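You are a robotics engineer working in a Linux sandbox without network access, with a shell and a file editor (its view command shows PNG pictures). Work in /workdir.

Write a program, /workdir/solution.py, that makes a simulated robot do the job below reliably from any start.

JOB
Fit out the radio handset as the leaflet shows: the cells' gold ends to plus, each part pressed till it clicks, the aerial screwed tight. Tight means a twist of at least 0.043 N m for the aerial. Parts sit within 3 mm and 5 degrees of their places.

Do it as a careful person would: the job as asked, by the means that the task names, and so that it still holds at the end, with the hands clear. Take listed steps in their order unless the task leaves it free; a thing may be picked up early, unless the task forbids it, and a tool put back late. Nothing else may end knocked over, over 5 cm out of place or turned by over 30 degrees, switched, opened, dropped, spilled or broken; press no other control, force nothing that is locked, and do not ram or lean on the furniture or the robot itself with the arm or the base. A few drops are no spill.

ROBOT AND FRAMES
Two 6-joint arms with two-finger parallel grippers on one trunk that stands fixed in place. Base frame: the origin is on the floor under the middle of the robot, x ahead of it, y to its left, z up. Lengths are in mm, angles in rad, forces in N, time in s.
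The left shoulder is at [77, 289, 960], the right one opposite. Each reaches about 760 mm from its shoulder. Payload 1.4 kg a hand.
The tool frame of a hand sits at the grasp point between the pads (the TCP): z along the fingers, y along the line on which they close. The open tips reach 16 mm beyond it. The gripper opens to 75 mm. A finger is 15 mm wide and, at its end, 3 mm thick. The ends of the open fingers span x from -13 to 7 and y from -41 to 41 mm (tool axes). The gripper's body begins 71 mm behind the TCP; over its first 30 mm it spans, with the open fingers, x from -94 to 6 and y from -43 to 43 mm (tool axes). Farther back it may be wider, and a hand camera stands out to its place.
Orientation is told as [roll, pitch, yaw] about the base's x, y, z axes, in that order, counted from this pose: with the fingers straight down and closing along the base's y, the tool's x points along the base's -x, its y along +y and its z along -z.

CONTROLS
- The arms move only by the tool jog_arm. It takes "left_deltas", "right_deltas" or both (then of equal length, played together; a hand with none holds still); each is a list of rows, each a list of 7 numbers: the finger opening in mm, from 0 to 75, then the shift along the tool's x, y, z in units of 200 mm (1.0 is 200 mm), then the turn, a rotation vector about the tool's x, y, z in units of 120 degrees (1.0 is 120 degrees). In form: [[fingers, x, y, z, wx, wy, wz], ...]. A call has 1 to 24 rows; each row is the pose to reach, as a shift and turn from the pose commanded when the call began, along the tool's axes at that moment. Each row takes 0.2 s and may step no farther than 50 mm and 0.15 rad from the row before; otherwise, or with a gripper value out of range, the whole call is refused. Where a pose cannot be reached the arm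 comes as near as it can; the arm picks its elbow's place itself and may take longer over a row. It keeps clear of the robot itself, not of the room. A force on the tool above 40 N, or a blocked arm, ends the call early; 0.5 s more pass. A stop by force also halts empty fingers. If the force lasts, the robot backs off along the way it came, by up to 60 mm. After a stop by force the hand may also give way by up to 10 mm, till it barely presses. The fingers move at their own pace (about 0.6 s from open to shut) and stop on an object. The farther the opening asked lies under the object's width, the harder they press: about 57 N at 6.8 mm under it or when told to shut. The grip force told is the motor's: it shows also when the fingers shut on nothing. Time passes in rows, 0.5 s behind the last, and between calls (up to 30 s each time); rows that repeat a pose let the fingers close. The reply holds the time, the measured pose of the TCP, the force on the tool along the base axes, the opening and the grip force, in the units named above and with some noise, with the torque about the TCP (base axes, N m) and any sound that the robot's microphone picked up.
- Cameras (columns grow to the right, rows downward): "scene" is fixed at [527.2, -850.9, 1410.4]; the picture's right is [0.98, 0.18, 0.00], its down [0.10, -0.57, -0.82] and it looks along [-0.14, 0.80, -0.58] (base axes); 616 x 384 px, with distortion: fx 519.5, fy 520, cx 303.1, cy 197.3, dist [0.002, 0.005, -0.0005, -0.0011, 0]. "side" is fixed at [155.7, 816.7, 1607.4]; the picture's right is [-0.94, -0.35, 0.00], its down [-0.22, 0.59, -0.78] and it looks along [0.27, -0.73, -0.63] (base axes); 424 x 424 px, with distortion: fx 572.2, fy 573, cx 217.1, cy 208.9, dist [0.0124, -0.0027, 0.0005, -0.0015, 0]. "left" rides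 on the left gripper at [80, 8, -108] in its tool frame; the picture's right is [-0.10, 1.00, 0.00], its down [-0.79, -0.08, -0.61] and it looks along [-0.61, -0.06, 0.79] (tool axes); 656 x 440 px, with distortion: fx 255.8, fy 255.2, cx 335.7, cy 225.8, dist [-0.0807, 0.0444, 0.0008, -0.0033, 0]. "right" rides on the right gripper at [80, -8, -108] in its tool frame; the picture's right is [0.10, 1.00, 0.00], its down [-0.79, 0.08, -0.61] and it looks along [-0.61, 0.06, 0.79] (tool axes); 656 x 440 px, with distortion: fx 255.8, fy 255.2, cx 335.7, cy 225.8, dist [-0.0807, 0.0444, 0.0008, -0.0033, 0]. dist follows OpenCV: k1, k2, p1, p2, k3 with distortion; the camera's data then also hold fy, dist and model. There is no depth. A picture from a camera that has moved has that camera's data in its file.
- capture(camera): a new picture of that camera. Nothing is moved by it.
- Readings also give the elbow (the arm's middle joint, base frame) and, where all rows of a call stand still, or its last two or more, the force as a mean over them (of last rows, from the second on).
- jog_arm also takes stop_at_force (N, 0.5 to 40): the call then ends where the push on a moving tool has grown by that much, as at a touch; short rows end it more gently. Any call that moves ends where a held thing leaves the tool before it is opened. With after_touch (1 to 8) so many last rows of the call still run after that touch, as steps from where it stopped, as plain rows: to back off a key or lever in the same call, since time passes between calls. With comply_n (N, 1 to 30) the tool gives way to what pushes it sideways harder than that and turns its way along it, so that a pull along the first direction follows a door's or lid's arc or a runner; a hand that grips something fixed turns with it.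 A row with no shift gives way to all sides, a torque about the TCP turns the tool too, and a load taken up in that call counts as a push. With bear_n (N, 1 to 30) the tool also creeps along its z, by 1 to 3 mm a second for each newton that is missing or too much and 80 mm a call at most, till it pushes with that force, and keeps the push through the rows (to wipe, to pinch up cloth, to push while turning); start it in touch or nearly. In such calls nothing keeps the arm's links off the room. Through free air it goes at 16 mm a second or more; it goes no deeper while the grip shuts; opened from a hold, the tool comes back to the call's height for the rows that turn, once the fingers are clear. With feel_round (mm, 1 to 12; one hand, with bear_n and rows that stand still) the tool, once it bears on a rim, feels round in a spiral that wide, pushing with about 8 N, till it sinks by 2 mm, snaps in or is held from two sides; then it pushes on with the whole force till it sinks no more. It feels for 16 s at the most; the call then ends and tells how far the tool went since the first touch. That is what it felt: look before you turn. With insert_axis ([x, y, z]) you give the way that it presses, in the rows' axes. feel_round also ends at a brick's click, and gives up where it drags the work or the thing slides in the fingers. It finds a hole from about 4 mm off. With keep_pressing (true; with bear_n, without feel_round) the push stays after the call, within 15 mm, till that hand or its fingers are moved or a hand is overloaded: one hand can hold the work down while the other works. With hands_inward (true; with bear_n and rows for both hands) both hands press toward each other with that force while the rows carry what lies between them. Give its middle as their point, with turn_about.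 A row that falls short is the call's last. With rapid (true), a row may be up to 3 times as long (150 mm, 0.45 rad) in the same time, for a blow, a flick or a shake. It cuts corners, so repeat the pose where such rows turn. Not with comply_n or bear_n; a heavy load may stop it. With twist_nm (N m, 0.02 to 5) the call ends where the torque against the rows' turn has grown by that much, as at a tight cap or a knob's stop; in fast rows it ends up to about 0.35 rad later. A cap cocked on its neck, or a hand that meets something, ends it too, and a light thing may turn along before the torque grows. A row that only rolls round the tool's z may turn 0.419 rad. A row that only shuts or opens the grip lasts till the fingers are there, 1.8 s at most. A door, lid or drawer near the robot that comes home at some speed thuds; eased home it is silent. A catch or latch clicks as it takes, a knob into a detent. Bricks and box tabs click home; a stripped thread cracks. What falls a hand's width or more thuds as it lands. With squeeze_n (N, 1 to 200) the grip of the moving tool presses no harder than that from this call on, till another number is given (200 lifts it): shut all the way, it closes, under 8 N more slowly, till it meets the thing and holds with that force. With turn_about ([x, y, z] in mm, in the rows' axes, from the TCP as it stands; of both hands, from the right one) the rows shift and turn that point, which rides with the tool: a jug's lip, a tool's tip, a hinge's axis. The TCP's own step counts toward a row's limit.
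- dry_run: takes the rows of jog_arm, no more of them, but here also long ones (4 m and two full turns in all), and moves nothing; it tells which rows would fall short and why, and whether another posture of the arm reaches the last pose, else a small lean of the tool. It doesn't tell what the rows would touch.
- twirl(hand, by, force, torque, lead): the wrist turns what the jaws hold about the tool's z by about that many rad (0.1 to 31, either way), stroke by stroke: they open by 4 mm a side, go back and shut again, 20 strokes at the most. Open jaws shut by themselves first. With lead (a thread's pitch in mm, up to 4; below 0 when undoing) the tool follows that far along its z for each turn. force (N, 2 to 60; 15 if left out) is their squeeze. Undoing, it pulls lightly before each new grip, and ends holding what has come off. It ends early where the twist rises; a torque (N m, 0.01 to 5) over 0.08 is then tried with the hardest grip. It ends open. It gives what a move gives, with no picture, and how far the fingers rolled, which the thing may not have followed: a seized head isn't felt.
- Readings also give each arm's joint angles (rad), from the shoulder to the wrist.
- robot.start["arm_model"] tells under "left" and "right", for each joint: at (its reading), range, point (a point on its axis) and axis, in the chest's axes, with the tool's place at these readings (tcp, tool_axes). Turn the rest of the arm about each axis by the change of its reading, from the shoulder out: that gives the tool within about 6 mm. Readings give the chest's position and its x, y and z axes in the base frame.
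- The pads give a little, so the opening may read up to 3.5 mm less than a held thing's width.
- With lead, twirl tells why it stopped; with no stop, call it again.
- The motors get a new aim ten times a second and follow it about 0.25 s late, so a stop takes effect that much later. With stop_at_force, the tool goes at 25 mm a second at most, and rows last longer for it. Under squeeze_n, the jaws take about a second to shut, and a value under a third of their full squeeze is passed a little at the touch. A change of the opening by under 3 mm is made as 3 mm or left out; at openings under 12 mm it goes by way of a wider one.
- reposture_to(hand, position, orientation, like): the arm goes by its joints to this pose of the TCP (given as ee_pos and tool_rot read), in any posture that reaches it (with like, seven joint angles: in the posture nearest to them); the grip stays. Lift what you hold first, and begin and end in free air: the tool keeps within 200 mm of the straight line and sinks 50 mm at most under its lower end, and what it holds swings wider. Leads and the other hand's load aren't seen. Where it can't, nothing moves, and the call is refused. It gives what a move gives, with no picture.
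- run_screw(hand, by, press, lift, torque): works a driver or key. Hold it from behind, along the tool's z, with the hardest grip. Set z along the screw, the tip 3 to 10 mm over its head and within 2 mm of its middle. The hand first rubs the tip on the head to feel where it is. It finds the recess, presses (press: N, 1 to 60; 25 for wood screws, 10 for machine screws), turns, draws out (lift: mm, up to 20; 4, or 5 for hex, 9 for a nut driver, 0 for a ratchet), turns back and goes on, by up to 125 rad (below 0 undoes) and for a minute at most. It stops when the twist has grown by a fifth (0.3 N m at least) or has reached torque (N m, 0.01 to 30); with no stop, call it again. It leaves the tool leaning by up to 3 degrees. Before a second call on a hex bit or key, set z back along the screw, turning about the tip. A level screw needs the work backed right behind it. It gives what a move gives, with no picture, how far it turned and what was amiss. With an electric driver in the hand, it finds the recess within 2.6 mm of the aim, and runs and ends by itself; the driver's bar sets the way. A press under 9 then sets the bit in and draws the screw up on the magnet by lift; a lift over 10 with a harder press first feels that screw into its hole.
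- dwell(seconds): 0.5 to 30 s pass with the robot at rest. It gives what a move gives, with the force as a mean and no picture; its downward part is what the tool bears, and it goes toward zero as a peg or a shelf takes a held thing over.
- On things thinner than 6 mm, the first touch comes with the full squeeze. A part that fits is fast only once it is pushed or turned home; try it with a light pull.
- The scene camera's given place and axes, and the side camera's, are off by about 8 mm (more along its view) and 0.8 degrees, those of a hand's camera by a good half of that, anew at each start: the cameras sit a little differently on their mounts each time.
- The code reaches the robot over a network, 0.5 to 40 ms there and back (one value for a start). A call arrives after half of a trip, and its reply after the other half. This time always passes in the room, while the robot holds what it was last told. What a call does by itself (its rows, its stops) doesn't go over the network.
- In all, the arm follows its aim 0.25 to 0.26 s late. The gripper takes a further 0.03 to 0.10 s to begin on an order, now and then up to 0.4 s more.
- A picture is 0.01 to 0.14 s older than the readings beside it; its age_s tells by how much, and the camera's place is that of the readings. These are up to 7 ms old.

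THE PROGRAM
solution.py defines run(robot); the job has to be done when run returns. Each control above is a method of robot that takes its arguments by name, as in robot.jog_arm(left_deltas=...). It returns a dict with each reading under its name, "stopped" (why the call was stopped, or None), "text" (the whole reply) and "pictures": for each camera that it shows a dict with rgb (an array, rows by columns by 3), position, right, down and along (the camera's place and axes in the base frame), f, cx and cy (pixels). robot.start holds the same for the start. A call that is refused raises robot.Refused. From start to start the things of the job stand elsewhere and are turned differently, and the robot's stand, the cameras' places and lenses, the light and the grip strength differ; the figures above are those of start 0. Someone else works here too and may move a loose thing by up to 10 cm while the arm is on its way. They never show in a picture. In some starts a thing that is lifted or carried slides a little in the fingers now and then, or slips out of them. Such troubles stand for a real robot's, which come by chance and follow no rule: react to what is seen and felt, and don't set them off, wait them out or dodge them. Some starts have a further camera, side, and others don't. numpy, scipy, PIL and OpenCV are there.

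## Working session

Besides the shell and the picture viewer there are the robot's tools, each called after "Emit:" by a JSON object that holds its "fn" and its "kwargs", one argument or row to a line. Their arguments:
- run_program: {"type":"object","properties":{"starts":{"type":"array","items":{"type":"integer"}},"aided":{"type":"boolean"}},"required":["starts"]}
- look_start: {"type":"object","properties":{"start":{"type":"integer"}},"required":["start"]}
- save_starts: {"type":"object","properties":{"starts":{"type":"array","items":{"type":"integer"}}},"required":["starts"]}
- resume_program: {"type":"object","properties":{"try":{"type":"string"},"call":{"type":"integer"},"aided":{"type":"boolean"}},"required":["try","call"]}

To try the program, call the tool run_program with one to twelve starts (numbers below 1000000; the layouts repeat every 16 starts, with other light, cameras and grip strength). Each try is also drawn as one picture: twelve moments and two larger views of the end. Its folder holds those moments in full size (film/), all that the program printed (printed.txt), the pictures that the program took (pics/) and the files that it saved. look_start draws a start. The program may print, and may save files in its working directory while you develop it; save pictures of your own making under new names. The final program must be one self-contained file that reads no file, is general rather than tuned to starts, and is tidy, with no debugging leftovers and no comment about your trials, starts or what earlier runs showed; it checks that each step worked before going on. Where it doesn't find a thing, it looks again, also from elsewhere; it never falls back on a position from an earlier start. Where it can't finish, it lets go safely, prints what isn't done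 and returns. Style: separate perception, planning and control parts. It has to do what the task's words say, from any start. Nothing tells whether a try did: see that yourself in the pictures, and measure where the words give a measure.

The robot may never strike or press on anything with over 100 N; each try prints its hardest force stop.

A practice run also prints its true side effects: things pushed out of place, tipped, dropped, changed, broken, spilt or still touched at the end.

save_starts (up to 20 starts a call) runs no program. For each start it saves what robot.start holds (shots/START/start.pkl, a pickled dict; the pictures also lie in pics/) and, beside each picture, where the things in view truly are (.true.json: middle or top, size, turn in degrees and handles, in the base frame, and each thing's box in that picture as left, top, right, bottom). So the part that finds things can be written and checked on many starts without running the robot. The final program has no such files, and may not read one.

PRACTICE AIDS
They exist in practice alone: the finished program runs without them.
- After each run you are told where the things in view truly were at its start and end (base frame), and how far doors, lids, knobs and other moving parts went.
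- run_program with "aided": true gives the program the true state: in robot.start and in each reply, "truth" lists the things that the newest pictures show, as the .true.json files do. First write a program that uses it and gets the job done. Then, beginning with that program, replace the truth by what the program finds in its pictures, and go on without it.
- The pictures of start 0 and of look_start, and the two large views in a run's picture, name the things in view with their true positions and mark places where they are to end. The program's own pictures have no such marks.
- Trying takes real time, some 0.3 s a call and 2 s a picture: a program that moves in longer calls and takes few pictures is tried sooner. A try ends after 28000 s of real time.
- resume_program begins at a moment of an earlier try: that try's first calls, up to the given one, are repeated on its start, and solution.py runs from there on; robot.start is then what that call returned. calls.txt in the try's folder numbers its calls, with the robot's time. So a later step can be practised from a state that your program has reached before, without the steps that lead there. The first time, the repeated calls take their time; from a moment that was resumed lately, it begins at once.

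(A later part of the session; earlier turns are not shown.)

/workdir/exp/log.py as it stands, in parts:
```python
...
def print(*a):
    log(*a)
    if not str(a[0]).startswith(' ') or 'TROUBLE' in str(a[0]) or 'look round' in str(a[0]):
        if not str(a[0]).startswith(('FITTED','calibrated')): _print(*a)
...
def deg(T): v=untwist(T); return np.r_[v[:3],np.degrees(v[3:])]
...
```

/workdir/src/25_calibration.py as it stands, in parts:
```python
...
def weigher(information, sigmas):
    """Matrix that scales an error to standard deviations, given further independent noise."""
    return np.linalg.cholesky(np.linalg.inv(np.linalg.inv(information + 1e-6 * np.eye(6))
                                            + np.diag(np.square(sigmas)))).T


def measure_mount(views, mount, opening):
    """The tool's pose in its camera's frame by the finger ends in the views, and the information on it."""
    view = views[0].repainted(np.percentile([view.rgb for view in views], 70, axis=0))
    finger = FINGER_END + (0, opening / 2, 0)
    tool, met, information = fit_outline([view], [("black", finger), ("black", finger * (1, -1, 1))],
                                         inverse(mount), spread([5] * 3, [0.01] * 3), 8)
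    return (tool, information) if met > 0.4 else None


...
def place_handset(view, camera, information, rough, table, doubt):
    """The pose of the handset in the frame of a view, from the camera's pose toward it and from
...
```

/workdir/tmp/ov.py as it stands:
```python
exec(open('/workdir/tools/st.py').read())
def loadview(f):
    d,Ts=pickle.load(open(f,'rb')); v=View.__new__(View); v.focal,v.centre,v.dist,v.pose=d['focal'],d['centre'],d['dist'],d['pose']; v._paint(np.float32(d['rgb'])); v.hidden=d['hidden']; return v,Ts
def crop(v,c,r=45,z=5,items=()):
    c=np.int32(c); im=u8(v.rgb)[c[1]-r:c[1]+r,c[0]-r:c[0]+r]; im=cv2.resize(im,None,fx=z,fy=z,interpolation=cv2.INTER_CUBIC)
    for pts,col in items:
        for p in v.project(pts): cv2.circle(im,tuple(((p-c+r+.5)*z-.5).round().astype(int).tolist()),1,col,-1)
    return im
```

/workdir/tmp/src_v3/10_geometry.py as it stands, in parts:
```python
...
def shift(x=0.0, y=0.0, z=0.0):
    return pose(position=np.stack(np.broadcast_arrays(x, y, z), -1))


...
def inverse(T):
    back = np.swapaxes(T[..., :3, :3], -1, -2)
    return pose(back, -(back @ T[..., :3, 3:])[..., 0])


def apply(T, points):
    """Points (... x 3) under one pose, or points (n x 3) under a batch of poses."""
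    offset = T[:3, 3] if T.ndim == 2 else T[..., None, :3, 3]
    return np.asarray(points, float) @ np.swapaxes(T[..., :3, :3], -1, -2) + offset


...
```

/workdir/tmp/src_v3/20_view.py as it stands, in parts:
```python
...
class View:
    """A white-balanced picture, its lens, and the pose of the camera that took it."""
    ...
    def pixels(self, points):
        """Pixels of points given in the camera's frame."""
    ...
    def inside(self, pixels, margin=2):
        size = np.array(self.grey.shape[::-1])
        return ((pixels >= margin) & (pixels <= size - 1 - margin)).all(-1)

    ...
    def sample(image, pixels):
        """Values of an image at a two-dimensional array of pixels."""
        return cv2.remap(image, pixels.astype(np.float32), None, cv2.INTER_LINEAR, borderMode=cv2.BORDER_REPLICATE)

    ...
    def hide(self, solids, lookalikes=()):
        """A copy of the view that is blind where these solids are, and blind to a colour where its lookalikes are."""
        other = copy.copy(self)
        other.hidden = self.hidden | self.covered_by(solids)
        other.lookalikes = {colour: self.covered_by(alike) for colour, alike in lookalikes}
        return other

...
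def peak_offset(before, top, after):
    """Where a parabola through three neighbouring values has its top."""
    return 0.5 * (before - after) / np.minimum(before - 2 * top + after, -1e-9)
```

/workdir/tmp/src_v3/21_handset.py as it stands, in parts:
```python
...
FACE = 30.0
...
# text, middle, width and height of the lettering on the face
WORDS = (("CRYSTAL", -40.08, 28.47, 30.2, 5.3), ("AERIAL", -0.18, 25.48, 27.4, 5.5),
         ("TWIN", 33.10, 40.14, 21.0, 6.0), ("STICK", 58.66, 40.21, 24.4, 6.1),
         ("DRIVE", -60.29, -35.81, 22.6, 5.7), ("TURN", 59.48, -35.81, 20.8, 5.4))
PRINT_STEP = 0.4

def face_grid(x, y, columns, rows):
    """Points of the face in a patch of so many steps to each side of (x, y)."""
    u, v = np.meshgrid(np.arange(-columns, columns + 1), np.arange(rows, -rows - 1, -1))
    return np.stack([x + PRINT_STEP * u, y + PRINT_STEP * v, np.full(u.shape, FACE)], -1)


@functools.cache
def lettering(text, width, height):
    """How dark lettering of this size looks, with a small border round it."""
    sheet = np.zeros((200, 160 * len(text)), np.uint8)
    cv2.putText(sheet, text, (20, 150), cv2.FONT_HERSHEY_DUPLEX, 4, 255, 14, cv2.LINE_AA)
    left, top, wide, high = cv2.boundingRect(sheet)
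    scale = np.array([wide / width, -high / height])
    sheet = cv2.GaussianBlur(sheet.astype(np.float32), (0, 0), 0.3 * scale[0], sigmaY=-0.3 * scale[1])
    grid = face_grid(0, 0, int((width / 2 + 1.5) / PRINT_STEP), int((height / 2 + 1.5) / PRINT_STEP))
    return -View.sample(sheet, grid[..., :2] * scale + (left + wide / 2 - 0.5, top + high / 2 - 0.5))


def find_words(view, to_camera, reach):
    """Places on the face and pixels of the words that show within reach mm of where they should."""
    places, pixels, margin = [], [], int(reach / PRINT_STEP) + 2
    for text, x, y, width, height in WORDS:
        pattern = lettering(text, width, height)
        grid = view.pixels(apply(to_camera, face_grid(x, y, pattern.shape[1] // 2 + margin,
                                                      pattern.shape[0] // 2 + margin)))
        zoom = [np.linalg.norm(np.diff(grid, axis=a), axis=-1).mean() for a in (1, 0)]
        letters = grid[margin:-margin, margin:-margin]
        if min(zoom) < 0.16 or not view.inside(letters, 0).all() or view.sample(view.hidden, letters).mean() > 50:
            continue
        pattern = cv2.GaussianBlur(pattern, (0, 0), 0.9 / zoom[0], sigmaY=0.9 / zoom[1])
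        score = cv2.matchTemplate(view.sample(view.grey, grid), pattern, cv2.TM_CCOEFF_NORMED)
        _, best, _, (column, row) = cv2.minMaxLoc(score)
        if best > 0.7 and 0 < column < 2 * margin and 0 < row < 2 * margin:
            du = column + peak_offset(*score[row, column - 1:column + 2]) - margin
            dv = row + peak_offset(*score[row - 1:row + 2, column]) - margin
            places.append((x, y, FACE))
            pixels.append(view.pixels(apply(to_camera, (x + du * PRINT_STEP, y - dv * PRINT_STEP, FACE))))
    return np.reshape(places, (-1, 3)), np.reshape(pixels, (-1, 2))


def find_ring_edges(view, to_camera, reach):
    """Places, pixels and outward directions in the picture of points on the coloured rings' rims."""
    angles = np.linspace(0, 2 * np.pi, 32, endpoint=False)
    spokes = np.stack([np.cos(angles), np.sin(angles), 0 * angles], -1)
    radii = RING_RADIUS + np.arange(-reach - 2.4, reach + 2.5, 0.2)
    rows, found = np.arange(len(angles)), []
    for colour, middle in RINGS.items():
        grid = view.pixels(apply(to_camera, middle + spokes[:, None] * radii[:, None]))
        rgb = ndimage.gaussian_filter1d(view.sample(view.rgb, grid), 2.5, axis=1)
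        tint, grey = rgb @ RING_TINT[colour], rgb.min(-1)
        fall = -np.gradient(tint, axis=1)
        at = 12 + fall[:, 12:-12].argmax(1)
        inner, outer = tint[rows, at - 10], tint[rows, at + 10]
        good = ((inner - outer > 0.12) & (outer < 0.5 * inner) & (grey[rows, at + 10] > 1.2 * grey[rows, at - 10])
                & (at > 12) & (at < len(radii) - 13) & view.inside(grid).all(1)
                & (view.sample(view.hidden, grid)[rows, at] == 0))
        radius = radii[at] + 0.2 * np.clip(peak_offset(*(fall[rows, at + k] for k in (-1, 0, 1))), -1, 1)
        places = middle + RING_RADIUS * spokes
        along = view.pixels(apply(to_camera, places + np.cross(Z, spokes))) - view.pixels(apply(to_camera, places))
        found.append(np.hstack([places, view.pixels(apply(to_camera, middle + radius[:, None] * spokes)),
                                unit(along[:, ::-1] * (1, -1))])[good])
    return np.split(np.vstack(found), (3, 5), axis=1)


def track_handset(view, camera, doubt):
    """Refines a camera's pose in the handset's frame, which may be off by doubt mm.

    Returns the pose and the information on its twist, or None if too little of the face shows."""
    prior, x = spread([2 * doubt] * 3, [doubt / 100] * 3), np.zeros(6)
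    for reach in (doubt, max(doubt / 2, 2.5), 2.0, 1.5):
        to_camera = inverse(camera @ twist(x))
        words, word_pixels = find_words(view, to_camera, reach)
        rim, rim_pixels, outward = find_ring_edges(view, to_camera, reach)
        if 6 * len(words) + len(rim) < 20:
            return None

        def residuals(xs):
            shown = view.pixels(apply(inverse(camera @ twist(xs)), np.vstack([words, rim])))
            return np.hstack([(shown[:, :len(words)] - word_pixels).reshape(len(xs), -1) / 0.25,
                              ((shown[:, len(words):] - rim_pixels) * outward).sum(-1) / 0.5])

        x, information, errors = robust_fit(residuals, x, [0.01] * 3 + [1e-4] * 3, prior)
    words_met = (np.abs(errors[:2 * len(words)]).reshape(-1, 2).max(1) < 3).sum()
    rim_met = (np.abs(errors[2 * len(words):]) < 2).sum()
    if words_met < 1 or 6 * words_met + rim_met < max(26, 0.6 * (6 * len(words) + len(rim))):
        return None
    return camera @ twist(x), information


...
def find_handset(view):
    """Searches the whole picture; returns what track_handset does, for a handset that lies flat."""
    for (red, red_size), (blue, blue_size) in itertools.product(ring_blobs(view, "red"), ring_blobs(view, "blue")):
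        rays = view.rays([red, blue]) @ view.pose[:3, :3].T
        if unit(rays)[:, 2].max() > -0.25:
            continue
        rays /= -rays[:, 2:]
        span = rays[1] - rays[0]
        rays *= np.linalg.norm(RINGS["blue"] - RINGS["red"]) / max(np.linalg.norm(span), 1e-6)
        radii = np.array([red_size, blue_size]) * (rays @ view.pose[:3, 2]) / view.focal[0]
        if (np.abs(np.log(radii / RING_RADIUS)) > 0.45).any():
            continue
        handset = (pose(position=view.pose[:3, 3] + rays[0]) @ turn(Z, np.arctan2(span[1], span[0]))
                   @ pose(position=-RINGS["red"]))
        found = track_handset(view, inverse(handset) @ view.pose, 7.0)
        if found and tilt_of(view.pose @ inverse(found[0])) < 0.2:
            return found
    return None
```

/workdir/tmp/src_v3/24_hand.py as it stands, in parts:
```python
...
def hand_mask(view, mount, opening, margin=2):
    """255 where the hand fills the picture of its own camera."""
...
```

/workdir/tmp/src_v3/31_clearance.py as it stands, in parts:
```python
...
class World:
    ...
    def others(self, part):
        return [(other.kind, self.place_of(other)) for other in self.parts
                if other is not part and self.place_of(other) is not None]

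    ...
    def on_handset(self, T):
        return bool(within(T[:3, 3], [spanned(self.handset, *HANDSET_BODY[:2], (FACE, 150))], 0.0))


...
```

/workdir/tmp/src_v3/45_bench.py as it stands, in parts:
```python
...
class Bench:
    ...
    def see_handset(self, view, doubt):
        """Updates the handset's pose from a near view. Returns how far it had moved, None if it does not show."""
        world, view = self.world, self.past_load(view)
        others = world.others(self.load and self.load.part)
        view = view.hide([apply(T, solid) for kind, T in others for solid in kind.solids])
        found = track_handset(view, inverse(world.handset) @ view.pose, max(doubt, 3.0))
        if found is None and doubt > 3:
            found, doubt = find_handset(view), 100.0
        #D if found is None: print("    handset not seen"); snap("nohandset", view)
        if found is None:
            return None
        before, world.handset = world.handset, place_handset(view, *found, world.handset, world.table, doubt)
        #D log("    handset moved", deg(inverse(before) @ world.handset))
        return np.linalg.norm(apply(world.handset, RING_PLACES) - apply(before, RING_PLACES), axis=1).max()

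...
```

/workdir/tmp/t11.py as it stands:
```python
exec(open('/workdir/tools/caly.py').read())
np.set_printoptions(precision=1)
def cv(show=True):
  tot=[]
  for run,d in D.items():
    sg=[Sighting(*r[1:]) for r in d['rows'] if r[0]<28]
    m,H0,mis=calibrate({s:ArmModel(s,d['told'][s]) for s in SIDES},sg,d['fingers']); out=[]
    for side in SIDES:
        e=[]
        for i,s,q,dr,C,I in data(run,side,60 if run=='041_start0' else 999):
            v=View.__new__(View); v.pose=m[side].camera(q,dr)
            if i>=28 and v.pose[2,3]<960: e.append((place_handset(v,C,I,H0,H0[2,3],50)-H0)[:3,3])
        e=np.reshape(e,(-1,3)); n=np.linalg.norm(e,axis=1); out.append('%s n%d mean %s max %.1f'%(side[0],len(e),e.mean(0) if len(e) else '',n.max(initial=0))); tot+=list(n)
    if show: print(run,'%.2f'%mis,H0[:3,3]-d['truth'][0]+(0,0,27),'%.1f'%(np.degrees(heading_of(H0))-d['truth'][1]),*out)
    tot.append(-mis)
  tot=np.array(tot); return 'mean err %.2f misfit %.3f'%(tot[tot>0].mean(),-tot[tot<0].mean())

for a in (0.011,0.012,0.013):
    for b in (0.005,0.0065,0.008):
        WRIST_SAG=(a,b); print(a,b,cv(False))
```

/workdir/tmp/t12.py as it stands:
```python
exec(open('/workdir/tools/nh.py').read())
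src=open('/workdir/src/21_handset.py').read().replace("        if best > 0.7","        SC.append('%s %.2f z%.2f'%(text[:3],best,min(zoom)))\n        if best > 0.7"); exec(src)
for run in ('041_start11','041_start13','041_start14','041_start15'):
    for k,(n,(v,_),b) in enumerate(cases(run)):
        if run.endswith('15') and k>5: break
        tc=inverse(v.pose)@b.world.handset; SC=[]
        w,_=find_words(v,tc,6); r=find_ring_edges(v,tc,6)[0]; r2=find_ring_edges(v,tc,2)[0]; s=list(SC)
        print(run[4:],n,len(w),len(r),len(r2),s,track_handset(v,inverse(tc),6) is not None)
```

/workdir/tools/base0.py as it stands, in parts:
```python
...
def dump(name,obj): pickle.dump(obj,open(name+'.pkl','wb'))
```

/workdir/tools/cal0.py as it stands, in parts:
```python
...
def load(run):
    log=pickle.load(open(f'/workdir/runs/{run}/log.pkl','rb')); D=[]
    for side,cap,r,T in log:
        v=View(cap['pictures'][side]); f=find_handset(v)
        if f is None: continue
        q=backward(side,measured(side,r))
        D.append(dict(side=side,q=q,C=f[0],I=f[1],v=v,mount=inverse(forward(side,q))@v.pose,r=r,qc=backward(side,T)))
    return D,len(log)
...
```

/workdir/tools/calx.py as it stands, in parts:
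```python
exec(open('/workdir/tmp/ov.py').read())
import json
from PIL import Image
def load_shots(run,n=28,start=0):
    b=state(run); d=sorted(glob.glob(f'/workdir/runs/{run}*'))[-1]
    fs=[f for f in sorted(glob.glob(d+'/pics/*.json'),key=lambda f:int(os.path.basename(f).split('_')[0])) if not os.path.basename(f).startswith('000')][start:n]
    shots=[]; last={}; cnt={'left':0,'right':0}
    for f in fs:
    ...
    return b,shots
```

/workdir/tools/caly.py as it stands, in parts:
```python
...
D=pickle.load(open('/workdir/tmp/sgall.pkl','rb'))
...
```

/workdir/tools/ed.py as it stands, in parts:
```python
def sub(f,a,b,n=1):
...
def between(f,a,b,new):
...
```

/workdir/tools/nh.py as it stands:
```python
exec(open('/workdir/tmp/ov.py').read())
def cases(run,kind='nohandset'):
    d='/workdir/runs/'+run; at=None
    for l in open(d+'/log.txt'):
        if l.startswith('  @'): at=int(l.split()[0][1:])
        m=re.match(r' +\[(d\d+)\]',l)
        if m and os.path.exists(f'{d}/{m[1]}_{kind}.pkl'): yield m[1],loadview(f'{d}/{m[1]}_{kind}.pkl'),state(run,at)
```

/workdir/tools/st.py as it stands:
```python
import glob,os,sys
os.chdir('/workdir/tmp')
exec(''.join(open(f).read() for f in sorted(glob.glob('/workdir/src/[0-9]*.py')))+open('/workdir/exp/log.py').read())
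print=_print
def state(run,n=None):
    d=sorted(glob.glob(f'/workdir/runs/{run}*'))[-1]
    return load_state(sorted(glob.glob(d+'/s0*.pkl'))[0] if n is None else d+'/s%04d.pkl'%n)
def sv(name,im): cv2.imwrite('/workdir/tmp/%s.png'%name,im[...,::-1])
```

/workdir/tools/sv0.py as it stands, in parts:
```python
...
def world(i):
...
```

View /workdir/tmp/a.png

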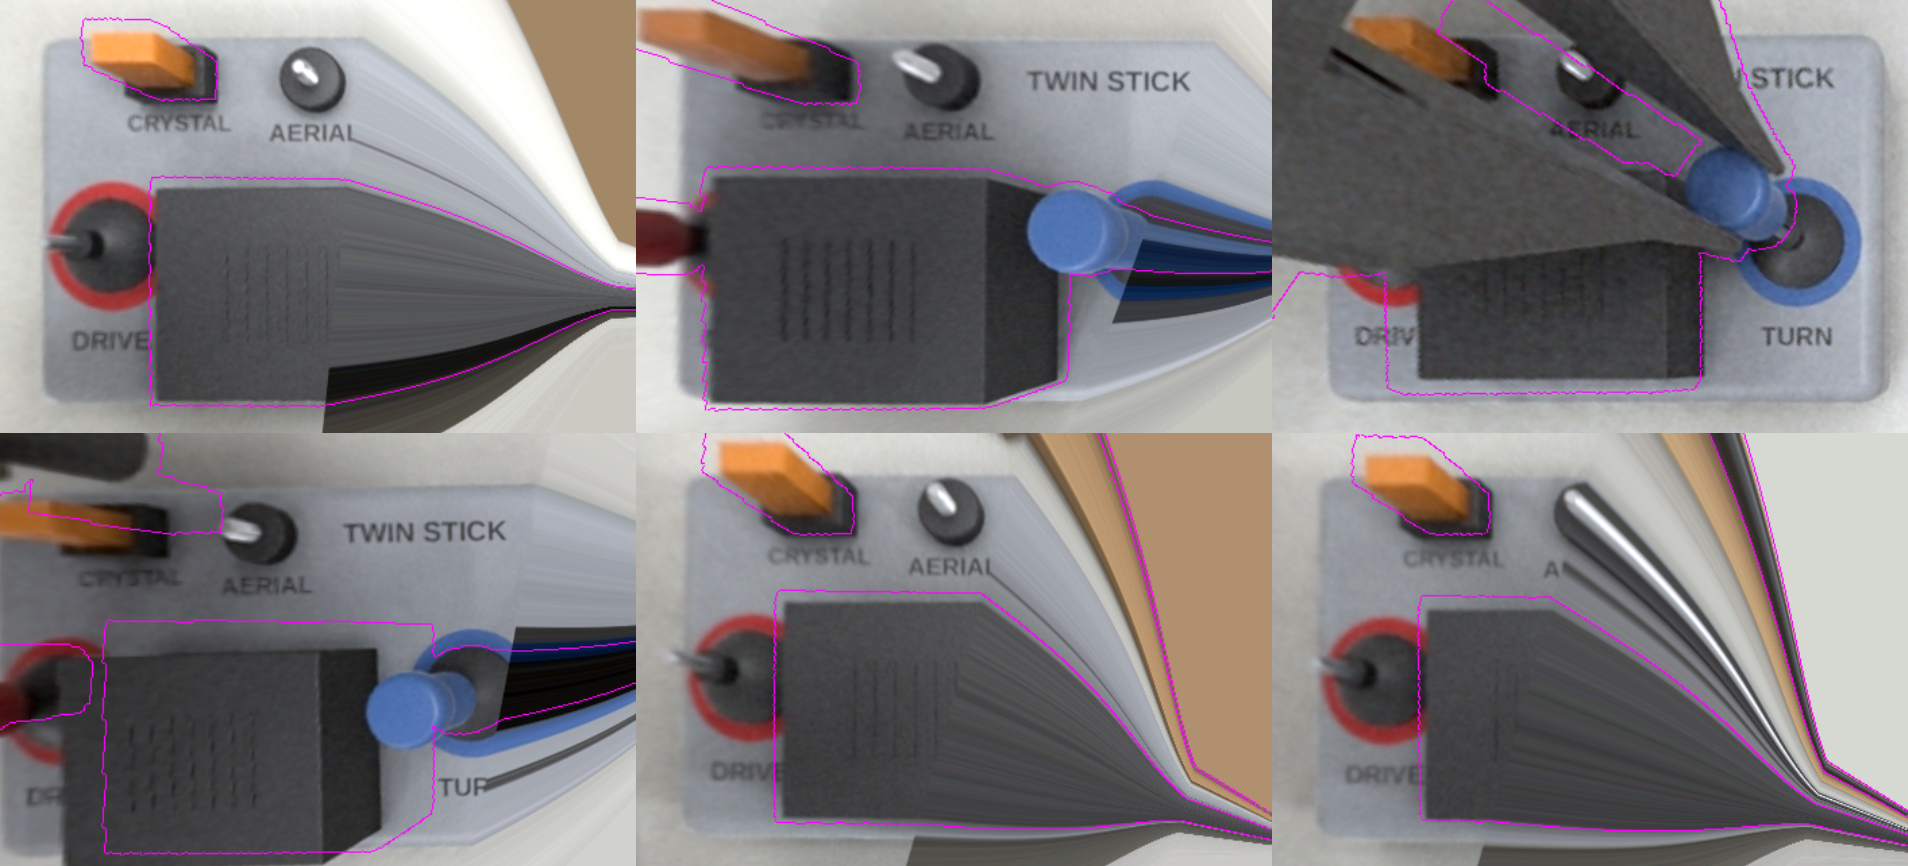

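```bash
cd /workdir && cat > tmp/t14.py <<'EOF'
exec(open('/workdir/tools/caly.py').read())
S=0.1; acc={w[0]:[] for w in WORDS}
for run,d in D.items():
    b,shots=load_shots(run,400)
    for i,side,q,dr,C,I in d['rows']:
        if C[2,3]>200: continue
        v=shots[i].view; v.hidden=hand_mask(v,d['told'][side],16); tc=inverse(C); pl,px=find_words(v,tc,1.5)
        for p,x in zip(pl,px):
            w=next(w for w in WORDS if w[1]==p[0]); u,t=np.meshgrid(np.arange(-180,181)*S,np.arange(45,-46,-1)*S)
            g=v.pixels(apply(tc,np.stack([u+p[0],t+p[1],0*u+FACE],-1))); off=x-v.pixels(apply(tc,p))
            zoom=min(np.linalg.norm(np.diff(g,axis=a),axis=-1).mean() for a in (0,1))/S
            if zoom>1.2 and np.abs(off).max()<0.7:
                im=v.sample(v.grey,g); acc[w[0]].append(im/np.percentile(im,70))
mean={k:np.median(a,0) for k,a in acc.items()}; print({k:len(a) for k,a in acc.items()})
pickle.dump(mean,open('/workdir/tmp/words.pkl','wb'))
ims=[np.uint8(np.clip(m*220,0,255)) for m in mean.values()]
sv('a',cv2.resize(np.vstack([np.hstack(ims[:3]),np.hstack(ims[3:])]),None,fx=1.6,fy=1.6)[...,None].repeat(3,-1))
EOF
time python3 tmp/t14.py
```

```text
{'CRYSTAL': 18, 'AERIAL': 38, 'TWIN': 66, 'STICK': 59, 'DRIVE': 70, 'TURN': 102}
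real	0m25.837s
user	0m23.467s
sys	0m3.052s
```

View /workdir/tmp/a.png

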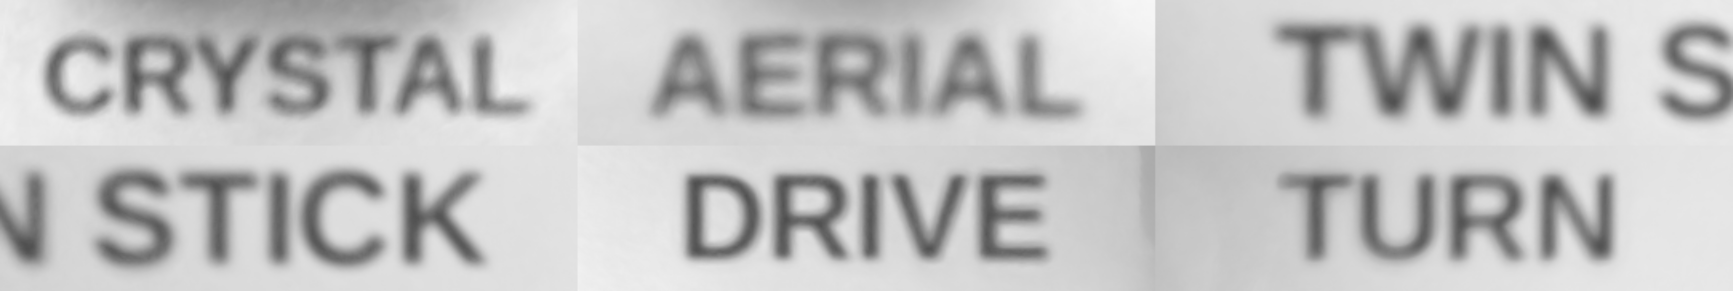

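```bash
cd /workdir && cat > tmp/t15.py <<'EOF'
exec(open('/workdir/tmp/ov.py').read())
np.set_printoptions(precision=3)
mean=pickle.load(open('/workdir/tmp/words.pkl','rb'))
LETTERS = dict(A=(2, 70, 72), C=(4, 70, 72), D=(7, 68, 72), E=(7, 63, 67), I=(7, 21, 28), K=(7, 71, 72), L=(7, 58, 61),
               N=(7, 65, 72), R=(7, 70, 72), S=(3, 63, 67), T=(1, 60, 61), U=(6, 66, 72), V=(1, 66, 67), W=(0, 94, 94),
               Y=(2, 65, 67))
KERNING={"RY":4,"TA":7}
def sheet(text,th=17):
    out,at=np.zeros((69,100*len(text)),np.float32),0
    for letter,following in zip(text,text[1:]+" "):
        glyph=cv2.putText(np.zeros((140,160),np.uint8),letter,(20,115),cv2.FONT_HERSHEY_SIMPLEX,4,255,th)
        x,y,w,h=cv2.boundingRect(glyph); l,r,adv=LETTERS[letter]
        out[:,at+l:at+r]+=cv2.resize(glyph[y:y+h,x:x+w],(r-l,69),interpolation=cv2.INTER_AREA)
        at+=adv-KERNING.get(letter+following,0)
    return out[:,LETTERS[text[0]][0]:at-adv+r]
ims=[]
for th in (14,17,20):
 for text,x,y,w,h in WORDS:
    m=mean[text]; m=m/cv2.morphologyEx(cv2.GaussianBlur(m,(0,0),1),cv2.MORPH_CLOSE,np.ones((29,29))); s=sheet(text,th); s=cv2.copyMakeBorder(s,40,40,40,40,0)
    u,t=np.meshgrid(np.arange(-180,181)*.1,np.arange(45,-46,-1)*.1); keep=(np.abs(u)<w/2+1.5)
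    def ren(p): return View.sample(cv2.GaussianBlur(s,(0,0),abs(p[4])*13+.1),np.stack([(u-p[0])/p[2]*(s.shape[1]-80)+s.shape[1]/2-.5,-(t-p[1])/p[3]*69+s.shape[0]/2-.5],-1))
    r=optimize.minimize(lambda p:np.corrcoef(ren(p)[keep],m[keep])[0,1],[0,0,w,h,.45],method='Powell'); p=r.x
    print(th,'("%s", %.2f, %.2f, %.1f, %.1f)'%(text,x+p[0],y+p[1],p[2],p[3]),'%.2f %.3f'%(p[4],r.fun)); ims.append(np.uint8(np.clip(255-ren(p),0,255)))
sv('a',np.vstack([np.hstack(ims[6:9]),np.hstack(ims[9:12])])[...,None].repeat(3,-1))
EOF
time python3 tmp/t15.py
```

```text
14 ("CRYSTAL", -40.15, 28.29, 30.3, 4.7) 0.33 -0.948
14 ("AERIAL", -0.26, 25.27, 26.9, 5.0) 0.37 -0.956
14 ("TWIN", 32.98, 40.16, 20.7, 5.9) -0.27 -0.969
14 ("STICK", 58.74, 40.21, 24.4, 5.8) -0.30 -0.973
14 ("DRIVE", -60.27, -35.75, 22.6, 5.3) -0.26 -0.970
14 ("TURN", 59.56, -35.81, 20.7, 5.4) -0.30 -0.967
17 ("CRYSTAL", -40.17, 28.29, 30.3, 4.9) -0.27 -0.949
17 ("AERIAL", -0.29, 25.28, 26.9, 5.1) 0.32 -0.960
17 ("TWIN", 32.98, 40.17, 20.8, 5.9) -0.24 -0.957
17 ("STICK", 58.72, 40.21, 24.4, 6.0) -0.25 -0.975
17 ("DRIVE", -60.29, -35.75, 22.6, 5.5) -0.22 -0.969
17 ("TURN", 59.55, -35.80, 20.8, 5.5) -0.25 -0.965
20 ("CRYSTAL", -40.18, 28.29, 30.3, 4.9) -0.25 -0.945
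20 ("AERIAL", -0.31, 25.28, 26.9, 5.2) -0.30 -0.959
20 ("TWIN", 32.98, 40.17, 20.8, 5.9) -0.23 -0.946
20 ("STICK", 58.70, 40.21, 24.3, 6.1) -0.24 -0.968
20 ("DRIVE", -60.30, -35.75, 22.6, 5.5) -0.21 -0.961
20 ("TURN", 59.55, -35.80, 20.8, 5.6) -0.24 -0.956
real	0m3.692s
user	0m3.838s
sys	0m0.032s
```

```bash
cd /workdir && cat > tmp/e.py <<'EOF'
exec(open('/workdir/tools/ed.py').read())
between('21_handset.py','WORDS = (','PRINT_STEP','''WORDS = (("CRYSTAL", -40.16, 28.29, 30.3, 4.9), ("AERIAL", -0.28, 25.28, 26.9, 5.1),
         ("TWIN", 32.98, 40.17, 20.8, 5.9), ("STICK", 58.73, 40.21, 24.4, 5.9),
         ("DRIVE", -60.28, -35.75, 22.6, 5.4), ("TURN", 59.55, -35.80, 20.8, 5.5))
# where a letter's ink begins and ends, and where the next letter begins, in hundredths of the type's size
LETTERS = dict(A=(2, 70, 72), C=(4, 70, 72), D=(7, 68, 72), E=(7, 63, 67), I=(7, 21, 28), K=(7, 71, 72),
               L=(7, 58, 61), N=(7, 65, 72), R=(7, 70, 72), S=(3, 63, 67), T=(1, 60, 61), U=(6, 66, 72),
               V=(1, 66, 67), W=(0, 94, 94), Y=(2, 65, 67))
KERNING = dict(RY=4, TA=7)
''')
between('21_handset.py','@functools.cache\ndef lettering','def find_ring_edges','''@functools.cache
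def lettering(text, width, height):
    """The ink of a word of this size, with a small border round it."""
    sheet, at = np.zeros((150, 100 * len(text) + 80), np.uint8), 40
    for index, letter in enumerate(text):
        glyph = cv2.putText(np.zeros((140, 160), np.uint8), letter, (20, 115), cv2.FONT_HERSHEY_SIMPLEX, 4, 255, 16)
        (left, top, wide, high), (begin, end, advance) = cv2.boundingRect(glyph), LETTERS[letter]
        sheet[40:110, at + begin:at + end] = cv2.resize(glyph[top:top + high, left:left + wide], (end - begin, 70))
        at += advance - KERNING.get(text[index:index + 2], 0)
    left, top, wide, high = cv2.boundingRect(sheet)
    grid = face_grid(0, 0, int((width / 2 + 1.5) / PRINT_STEP), int((height / 2 + 1.2) / PRINT_STEP))
    return View.sample(cv2.GaussianBlur(np.float32(sheet / 255), (0, 0), 2.5),
                       grid[..., :2] * (wide / width, -high / height) + (left + wide / 2 - 0.5, top + high / 2 - 0.5))


def match_ink(grey, seen, pattern):
    """For each place of a pattern in a patch: how well it matches the thin dark marks where the patch is seen,
    and the share of its ink that is seen."""
    def total(image, weights):
        return cv2.matchTemplate(image, weights, cv2.TM_CCORR)

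    ground = cv2.morphologyEx(grey, cv2.MORPH_CLOSE, np.ones((9, 9), np.uint8))
    ink, ones = seen * (ground - grey), np.ones_like(pattern)
    area, marks, shown = total(seen, ones) + 1, total(ink, ones), total(seen, pattern)
    power = (total(ink ** 2, ones) - marks ** 2 / area) * (total(seen, pattern ** 2) - shown ** 2 / area)
    return (total(ink, pattern) - marks * shown / area) / np.sqrt(np.abs(power) + 1e-3), shown / pattern.sum()


def find_words(view, to_camera, reach):
    """Places on the face and pixels of the words that show, at least in part, within reach mm of where they should."""
    places, pixels, margin = [], [], int(reach / PRINT_STEP) + 2
    for text, x, y, width, height in WORDS:
        pattern = lettering(text, width, height)
        face = face_grid(x, y, pattern.shape[1] // 2 + margin, pattern.shape[0] // 2 + margin)
        grid = view.pixels(apply(to_camera, face))
        zoom = [np.linalg.norm(np.diff(grid, axis=a), axis=-1).mean() for a in (1, 0)]
        seen = np.float32(view.inside(grid, 1) & (view.sample(view.hidden, grid) == 0))
        if min(zoom) < 0.16 or not seen[margin:-margin, margin:-margin].any():
            continue
        pattern = cv2.GaussianBlur(pattern, (0, 0), 0.8 / zoom[0], sigmaY=0.8 / zoom[1])
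        pattern = cv2.morphologyEx(pattern, cv2.MORPH_TOPHAT, np.ones((9, 9), np.uint8))
        score, share = match_ink(view.sample(view.grey, grid), seen, pattern)
        _, best, _, (column, row) = cv2.minMaxLoc(score * (share * width > 12))
        if best > 0.66 and 0 < column < 2 * margin and 0 < row < 2 * margin:
            du = column + peak_offset(*score[row, column - 1:column + 2]) - margin
            dv = row + peak_offset(*score[row - 1:row + 2, column]) - margin
            places.append(face[margin:-margin, margin:-margin][seen[margin:-margin, margin:-margin] > 0].mean(0))
            pixels.append(view.pixels(apply(to_camera, places[-1] + (du * PRINT_STEP, -dv * PRINT_STEP, 0))))
    return np.reshape(places, (-1, 3)), np.reshape(pixels, (-1, 2))


''')
sub('21_handset.py','sheet[40:110, at + begin:at + end] = cv2','sheet[40:110, at + begin:at + end] |= cv2')
sub('20_view.py','return 0.5 * (before - after) / np.minimum(before - 2 * top + after, -1e-9)','return np.clip(0.5 * (before - after) / np.minimum(before - 2 * top + after, -1e-9), -1, 1)')
sub('21_handset.py','0.2 * np.clip(peak_offset(*(fall[rows, at + k] for k in (-1, 0, 1))), -1, 1)','0.2 * peak_offset(*(fall[rows, at + k] for k in (-1, 0, 1)))')
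EOF
python3 tmp/e.py; sed -i 's/best > 0.7/best > 0.66/g' tmp/t12.py; python3 tmp/t12.py
cat > tmp/t16.py <<'EOF'
exec(open('/workdir/tools/caly.py').read())
src=open('/workdir/src/21_handset.py').read().replace("        if best > 0.","        SC.append((best,min(zoom),share[row,column]))\n        if best > 0."); exec(src)
good,bad=[],[]
for run,d in D.items():
    b,shots=load_shots(run,70)
    for i,side,q,dr,C,I in d['rows']:
        if i>=70: break
        v=shots[i].view; v.hidden=hand_mask(v,d['told'][side],75 if i<28 else 16)
        SC=good; find_words(v,inverse(C),3); SC=bad; find_words(v,inverse(shift(13,-14,0)@C),10)
good,bad=np.array(good),np.array(bad)
for a,c in itertools.pairwise((.16,.22,.28,.35,.45,.6,2)):
    g,w=[x[(x[:,1]>a)&(x[:,1]<c)&(x[:,0]>0.01),0] for x in (good,bad)]; print(a,len(g),np.percentile(g,(10,25,50,75)),np.percentile(w,(50,90,99,100)))
EOF
python3 tmp/t16.py
```

```text
start11 d033 3 21 21 ['CRY 0.85 z0.59', 'AER 0.91 z0.76', 'DRI 0.81 z0.49'] True
start11 d036 3 18 18 ['CRY 0.86 z0.62', 'AER 0.89 z0.88', 'DRI 0.89 z0.50'] True
start13 d051 4 8 7 ['CRY 0.69 z0.33', 'AER 0.86 z0.48', 'TWI 0.90 z0.69', 'STI 0.94 z0.82'] True
start13 d053 4 10 4 ['CRY 0.76 z0.36', 'AER 0.86 z0.51', 'TWI 0.94 z0.64', 'STI -0.00 z0.76', 'DRI 0.78 z0.35'] True
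start13 d055 3 11 9 ['CRY 0.81 z0.41', 'AER 0.87 z0.58', 'DRI 0.85 z0.41'] True
start14 d011 0 17 5 ['CRY 0.28 z0.66', 'AER 0.30 z0.53', 'TWI 0.33 z0.42', 'STI 0.40 z0.36', 'DRI 0.29 z0.70', 'TUR 0.34 z0.35'] False
start14 d061 3 27 26 ['AER 0.79 z0.41', 'STI 0.87 z0.48', 'DRI 0.27 z0.34', 'TUR 0.86 z0.57'] True
start14 d063 3 27 25 ['AER 0.74 z0.41', 'TWI -0.00 z0.45', 'STI 0.87 z0.47', 'DRI 0.17 z0.34', 'TUR 0.84 z0.57'] True
start14 d065 3 27 19 ['AER 0.79 z0.42', 'TWI -0.00 z0.46', 'STI 0.87 z0.48', 'DRI 0.23 z0.34', 'TUR 0.82 z0.58'] True
start14 d067 3 27 26 ['AER 0.84 z0.41', 'STI 0.90 z0.47', 'DRI 0.18 z0.34', 'TUR 0.84 z0.57'] True
start14 d075 0 5 2 ['CRY 0.30 z0.35', 'AER 0.48 z0.50', 'TWI 0.45 z0.68', 'STI 0.35 z0.80', 'DRI 0.11 z0.33', 'TUR -0.00 z1.26'] False
start14 d077 0 2 1 ['CRY 0.36 z0.36', 'AER 0.46 z0.50', 'TWI 0.45 z0.59', 'STI -0.00 z0.69', 'DRI 0.24 z0.35'] False
start14 d079 0 2 1 ['CRY 0.30 z0.37', 'AER 0.48 z0.49', 'TWI 0.45 z0.54', 'DRI 0.31 z0.35'] False
start14 d082 3 44 44 ['CRY 0.29 z0.52', 'TWI 0.85 z0.45', 'STI 0.91 z0.47', 'DRI 0.92 z1.02', 'TUR 0.45 z1.21'] True
start15 d035 3 18 18 ['CRY 0.85 z0.59', 'AER 0.93 z0.76', 'DRI 0.89 z0.51'] True
start15 d037 2 20 20 ['CRY 0.84 z0.56', 'AER 0.08 z0.72', 'DRI 0.91 z0.53'] True
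start15 d039 0 16 3 ['CRY 0.38 z0.53', 'DRI 0.09 z0.55'] False
start15 d041 3 17 17 ['CRY 0.85 z0.59', 'AER 0.91 z0.75', 'DRI 0.89 z0.50'] True
start15 d043 2 20 20 ['CRY 0.85 z0.57', 'AER 0.01 z0.73', 'DRI 0.90 z0.54'] True
start15 d045 0 15 15 ['CRY 0.17 z0.56', 'DRI -0.00 z0.59'] False
0.16 331 [0.36 0.56 0.69 0.77] [0.47 0.62 0.80 0.84]
0.22 437 [0.36 0.61 0.72 0.79] [0.41 0.57 0.68 0.79]
0.28 500 [0.42 0.71 0.79 0.84] [0.37 0.49 0.56 0.60]
0.35 420 [0.67 0.80 0.85 0.89] [0.36 0.44 0.48 0.51]
0.45 196 [0.80 0.85 0.90 0.92] [0.33 0.40 0.44 0.46]
0.6 178 [0.88 0.91 0.94 0.95] [0.29 0.36 0.43 0.47]
```

```bash
cd /workdir && cat > tmp/e.py <<'EOF'
exec(open('/workdir/tools/ed.py').read())
sub('21_handset.py','if best > 0.66 and 0 < column < 2 * margin and 0 < row < 2 * margin:','if best > max(0.6, 0.83 - 0.6 * min(zoom)) and 0 < column < 2 * margin and 0 < row < 2 * margin:')
sub('21_handset.py','def track_handset(view, camera, doubt):','def track_handset(view, camera, doubt, least=12):')
sub('21_handset.py','''or None if too little of the face shows."""''','''or None if too little of the face shows:
    a point of a ring counts one toward the least that is needed, a word six."""''')
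sub('21_handset.py','if 6 * len(words) + len(rim) < 20:','if 6 * len(words) + len(rim) < 0.75 * least:')
sub('21_handset.py','max(26, 0.6 *','max(least, 0.6 *')
sub('21_handset.py','inverse(handset) @ view.pose, 7.0)','inverse(handset) @ view.pose, 7.0, 26)')
between('45_bench.py','        found = track_handset(view, inverse(world.handset) @ view.pose, max(doubt, 3.0))','        #D if found is None','''        camera = inverse(world.handset) @ view.pose
        found = track_handset(view, camera, max(doubt, 3.0))
        if found is None:
            found, doubt = track_handset(view, camera, 14.0, 18) or find_handset(view), 100.0
''')
EOF
python3 tmp/e.py; cat > tmp/t17.py <<'EOF'
exec(open('/workdir/tools/nh.py').read())
for run in ('041_start11','041_start13','041_start14','041_start15'):
    for k,(n,(v,_),b) in enumerate(cases(run)):
        if run.endswith('15') and k>5: break
        c=inverse(b.world.handset)@v.pose; out=[]
        for f in (track_handset(v,c,3.0),track_handset(v,c,6.0),track_handset(v,c,14.0,18)):
            out.append(f and deg(inverse(b.world.handset)@place_handset(v,*f,b.world.handset,b.world.table,100)))
        print(run[4:],n,*out)
EOF
python3 tmp/t17.py; python3 tmp/t3.py; python3 - <<'EOF'
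s=open('/workdir/tmp/t11.py').read(); exec(s[:s.index('for a in (0.011')]); print(cv())
EOF
```

```text
start11 d033 [-0.4 -0.7  0.5 -0.1  0.0  0.2] [-0.4 -0.7  0.5 -0.1  0.0  0.2] [-0.4 -0.7  0.5 -0.1  0.0  0.2]
start11 d036 [ 0.2 -0.6 -0.2 -0.1 -0.1  0.0] [ 0.2 -0.6 -0.2 -0.1 -0.1  0.0] [ 0.2 -0.6 -0.2 -0.1 -0.1  0.0]
start13 d051 [-0.8 -0.4  0.7 -0.3  0.1 -0.1] [-0.8 -0.4  0.7 -0.4  0.1 -0.1] [-0.8 -0.4  0.7 -0.4  0.1 -0.1]
start13 d053 [-1.3  1.1  1.5 -0.2  0.5 -0.0] [-1.3  1.1  1.5 -0.2  0.5 -0.0] [-1.3  1.1  1.6 -0.2  0.5 -0.0]
start13 d055 [-1.4 -0.9  0.8 -0.2  0.3 -0.1] [-1.4 -0.9  0.8 -0.2  0.3 -0.1] [-1.4 -0.9  0.8 -0.2  0.3 -0.1]
start14 d011 [ 8.8  3.2  0.4 -0.0 -0.1 -0.8] [ 8.7  3.2  0.4 -0.0 -0.0 -0.8] [ 8.7  3.2  0.4 -0.0 -0.0 -0.8]
start14 d061 [ 1.8  0.5  0.0  0.1 -0.4 -0.1] [ 1.8  0.5  0.0  0.1 -0.4 -0.1] [ 1.8  0.5  0.0  0.1 -0.4 -0.1]
start14 d063 [ 2.0  0.6  0.2  0.1 -0.4 -0.1] [ 2.0  0.6  0.2  0.1 -0.4 -0.1] [ 2.0  0.6  0.2  0.1 -0.4 -0.1]
start14 d065 [ 2.4  0.8  0.5  0.1 -0.5 -0.1] [ 2.4  0.8  0.5  0.1 -0.5 -0.1] [ 2.4  0.8  0.5  0.1 -0.5 -0.1]
start14 d067 [ 1.9  0.7  0.3  0.1 -0.4 -0.0] [ 1.9  0.7  0.3  0.1 -0.4 -0.0] [ 2.0  0.7  0.3  0.1 -0.4 -0.0]
start14 d075 None None None
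start14 d077 None None None
start14 d079 None None None
start14 d082 [ 1.0 -0.4 -0.5  0.1  0.1 -0.1] [ 1.0 -0.4 -0.5  0.1  0.1 -0.1] [ 1.0 -0.4 -0.5  0.1  0.1 -0.1]
start15 d035 [-0.0 -0.6 -0.3 -0.0 -0.2 -0.2] [-0.0 -0.6 -0.2 -0.0 -0.2 -0.3] [-0.0 -0.6 -0.2 -0.0 -0.2 -0.3]
start15 d037 [-0.3 -1.7 -0.2  0.0 -0.1 -0.4] [-0.3 -1.7 -0.2  0.0 -0.1 -0.5] [-0.3 -1.7 -0.2  0.0 -0.1 -0.5]
start15 d039 None None None
start15 d041 [-0.1 -1.0 -0.3 -0.0 -0.1 -0.4] [-0.1 -1.0 -0.2 -0.0 -0.1 -0.4] [-0.0 -1.0 -0.2 -0.0 -0.2 -0.4]
start15 d043 [ 0.0 -0.7 -0.2  0.0 -0.1 -0.4] [ 0.0 -0.7 -0.2  0.0 -0.1 -0.4] [ 0.0 -0.7 -0.2  0.0 -0.1 -0.4]
start15 d045 None None None
041_start0 196 83 [521.8 -42.4 736.2] ([512.0, -40.0, 767.0], -15.0)
041_start11 90 79 [430.6  89.8 740.4] ([441.0, 97.0, 767.0], 179.0)
041_start12 129 105 [331.0  90.7 741.9] ([345.0, 84.0, 767.0], -147.0)
041_start13 106 78 [447.1 119.5 740.4] ([455.0, 110.0, 767.0], -90.0)
041_start14 191 126 [459.1  26.5 743.6] ([469.0, 9.0, 767.0], -80.0)
041_start15 130 99 [539.8  62.9 738.1] ([540.0, 68.0, 767.0], 171.0)
041_start6 219 190 [524.4 143.0 738.0] ([530.0, 129.0, 767.0], 90.0)
041_start0 0.77 [ 0.4 -0.7 -0.0] -0.1 l n0 mean  max 0.0 r n10 mean [-0.3 -0.9  0.1] max 2.5Traceback (most recent call last):
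  File "<stdin>", line 1, in <module>
  File "<string>", line 12, in cv
  File "<string>", line 738, in place_handset
  File "<string>", line 680, in weigher
    r = gufunc(a, signature=signature)
    raise LinAlgError("Matrix is not positive definite")
numpy.linalg.LinAlgError: Matrix is not positive definite
```

```bash
cd /workdir && cat > tmp/e.py <<'EOF'
exec(open('/workdir/tools/ed.py').read())
sub('21_handset.py','0.83 - 0.6 * min(zoom)','0.76 - 0.5 * min(zoom)')
between('25_calibration.py','    return np.linalg.cholesky(','\n\ndef measure_mount','''    gains, axes = np.linalg.eigh(information * np.outer(sigmas, sigmas))
    return np.sqrt(np.abs(gains) / (1 + np.abs(gains)))[:, None] * axes.T / sigmas
''')
EOF
python3 tmp/e.py; python3 tmp/t3.py; python3 - <<'EOF'
s=open('/workdir/tmp/t11.py').read(); exec(s[:s.index('for a in (0.011')]); print(cv()); print([sum(r[0]<28 for r in d['rows']) for d in D.values()])
EOF
```

```text
041_start0 196 86 [521.8 -42.4 736.2] ([512.0, -40.0, 767.0], -15.0)
041_start11 90 79 [430.6  89.8 740.4] ([441.0, 97.0, 767.0], 179.0)
041_start12 129 105 [331.0  90.7 741.9] ([345.0, 84.0, 767.0], -147.0)
041_start13 106 79 [447.1 119.5 740.4] ([455.0, 110.0, 767.0], -90.0)
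041_start14 191 131 [459.1  26.5 743.6] ([469.0, 9.0, 767.0], -80.0)
041_start15 130 100 [539.8  62.9 738.1] ([540.0, 68.0, 767.0], 171.0)
041_start6 219 194 [524.4 143.0 738.0] ([530.0, 129.0, 767.0], 90.0)
041_start0 0.82 [ 0.7 -0.9 -0.1] -0.1 l n0 mean  max 0.0 r n10 mean [-0.3 -0.9  0.0] max 2.6
041_start11 0.95 [-1.1 -0.5 -1.6] -0.5 l n26 mean [-0.1 -0.1  0.2] max 2.6 r n1 mean [ 0.9 -0.3 -0.0] max 0.9
041_start12 0.77 [-1.8  0.3 -1.6] 0.5 l n6 mean [ 0.5 -1.4  0.1] max 2.7 r n2 mean [-0.5 -0.3  0.2] max 1.2
041_start13 0.85 [-0.6  0.7  0.2] 0.1 l n17 mean [-0.2  0.1 -0.0] max 2.3 r n5 mean [-1.3  1.4  0.7] max 4.1
041_start14 1.03 [-1.4 -0.5 -0.6] 0.3 l n5 mean [-1.4 -2.3 -0.9] max 4.1 r n12 mean [-0.4  0.4  0.8] max 2.8
041_start15 1.14 [ 0.1 -1.7  0.6] 0.4 l n8 mean [-0.9 -0.1  0.7] max 2.8 r n7 mean [-2.0  1.4  1.5] max 5.3
041_start6 0.93 [-1.0  0.5 -1.8] 0.3 l n10 mean [-0.1  0.3  0.4] max 2.9 r n3 mean [-0.6  0.8  0.6] max 2.7
mean err 1.86 misfit 0.926
[28, 27, 23, 28, 27, 28, 27]
```

```bash
cd /workdir && cat > tmp/t18.py <<'EOF'
exec(open('/workdir/tools/nh.py').read())
old=dict(globals()); exec(open('/workdir/tmp/src_v3/21_handset.py').read(),old)
res=[]
for run in ('041_start11','041_start12','041_start13','041_start14','041_start15','041_start6'):
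    for k,(n,(v,Ts),b) in enumerate(cases(run,'held')):
        w=b.world
        if not w.on_handset(Ts[0]) or not b.load: continue
        v.hidden=hand_mask(v,b.arm.model.mount,b.load.width)
        v=v.hide([apply(T,s) for kind,T in w.others(b.load.part)+[(b.load.part.kind,Ts[0])] for s in kind.solids])
        c=inverse(w.handset)@v.pose
        o=[f and place_handset(v,*f,w.handset,w.table,6) for f in (old['track_handset'](v,c,6.0),track_handset(v,c,6.0))]
        s=b.load.part.seat[:3,3]
        if o[0] is not None and o[1] is not None: res.append(apply(o[0],s)-apply(o[1],s))
        if o[1] is None or (o[0] is not None and np.linalg.norm(res[-1])>0.6): print(run,n,[x is not None for x in o],res[-1],'h %.0f'%(Ts[0][2,3]-w.table))
print(len(res),np.std(res,0)*10)
EOF
python3 tmp/t18.py
```

```text
041_start14 d074 [False, False] [ 0.0 -0.1  0.1] h 131
94 [0.4 0.5 0.7]
```

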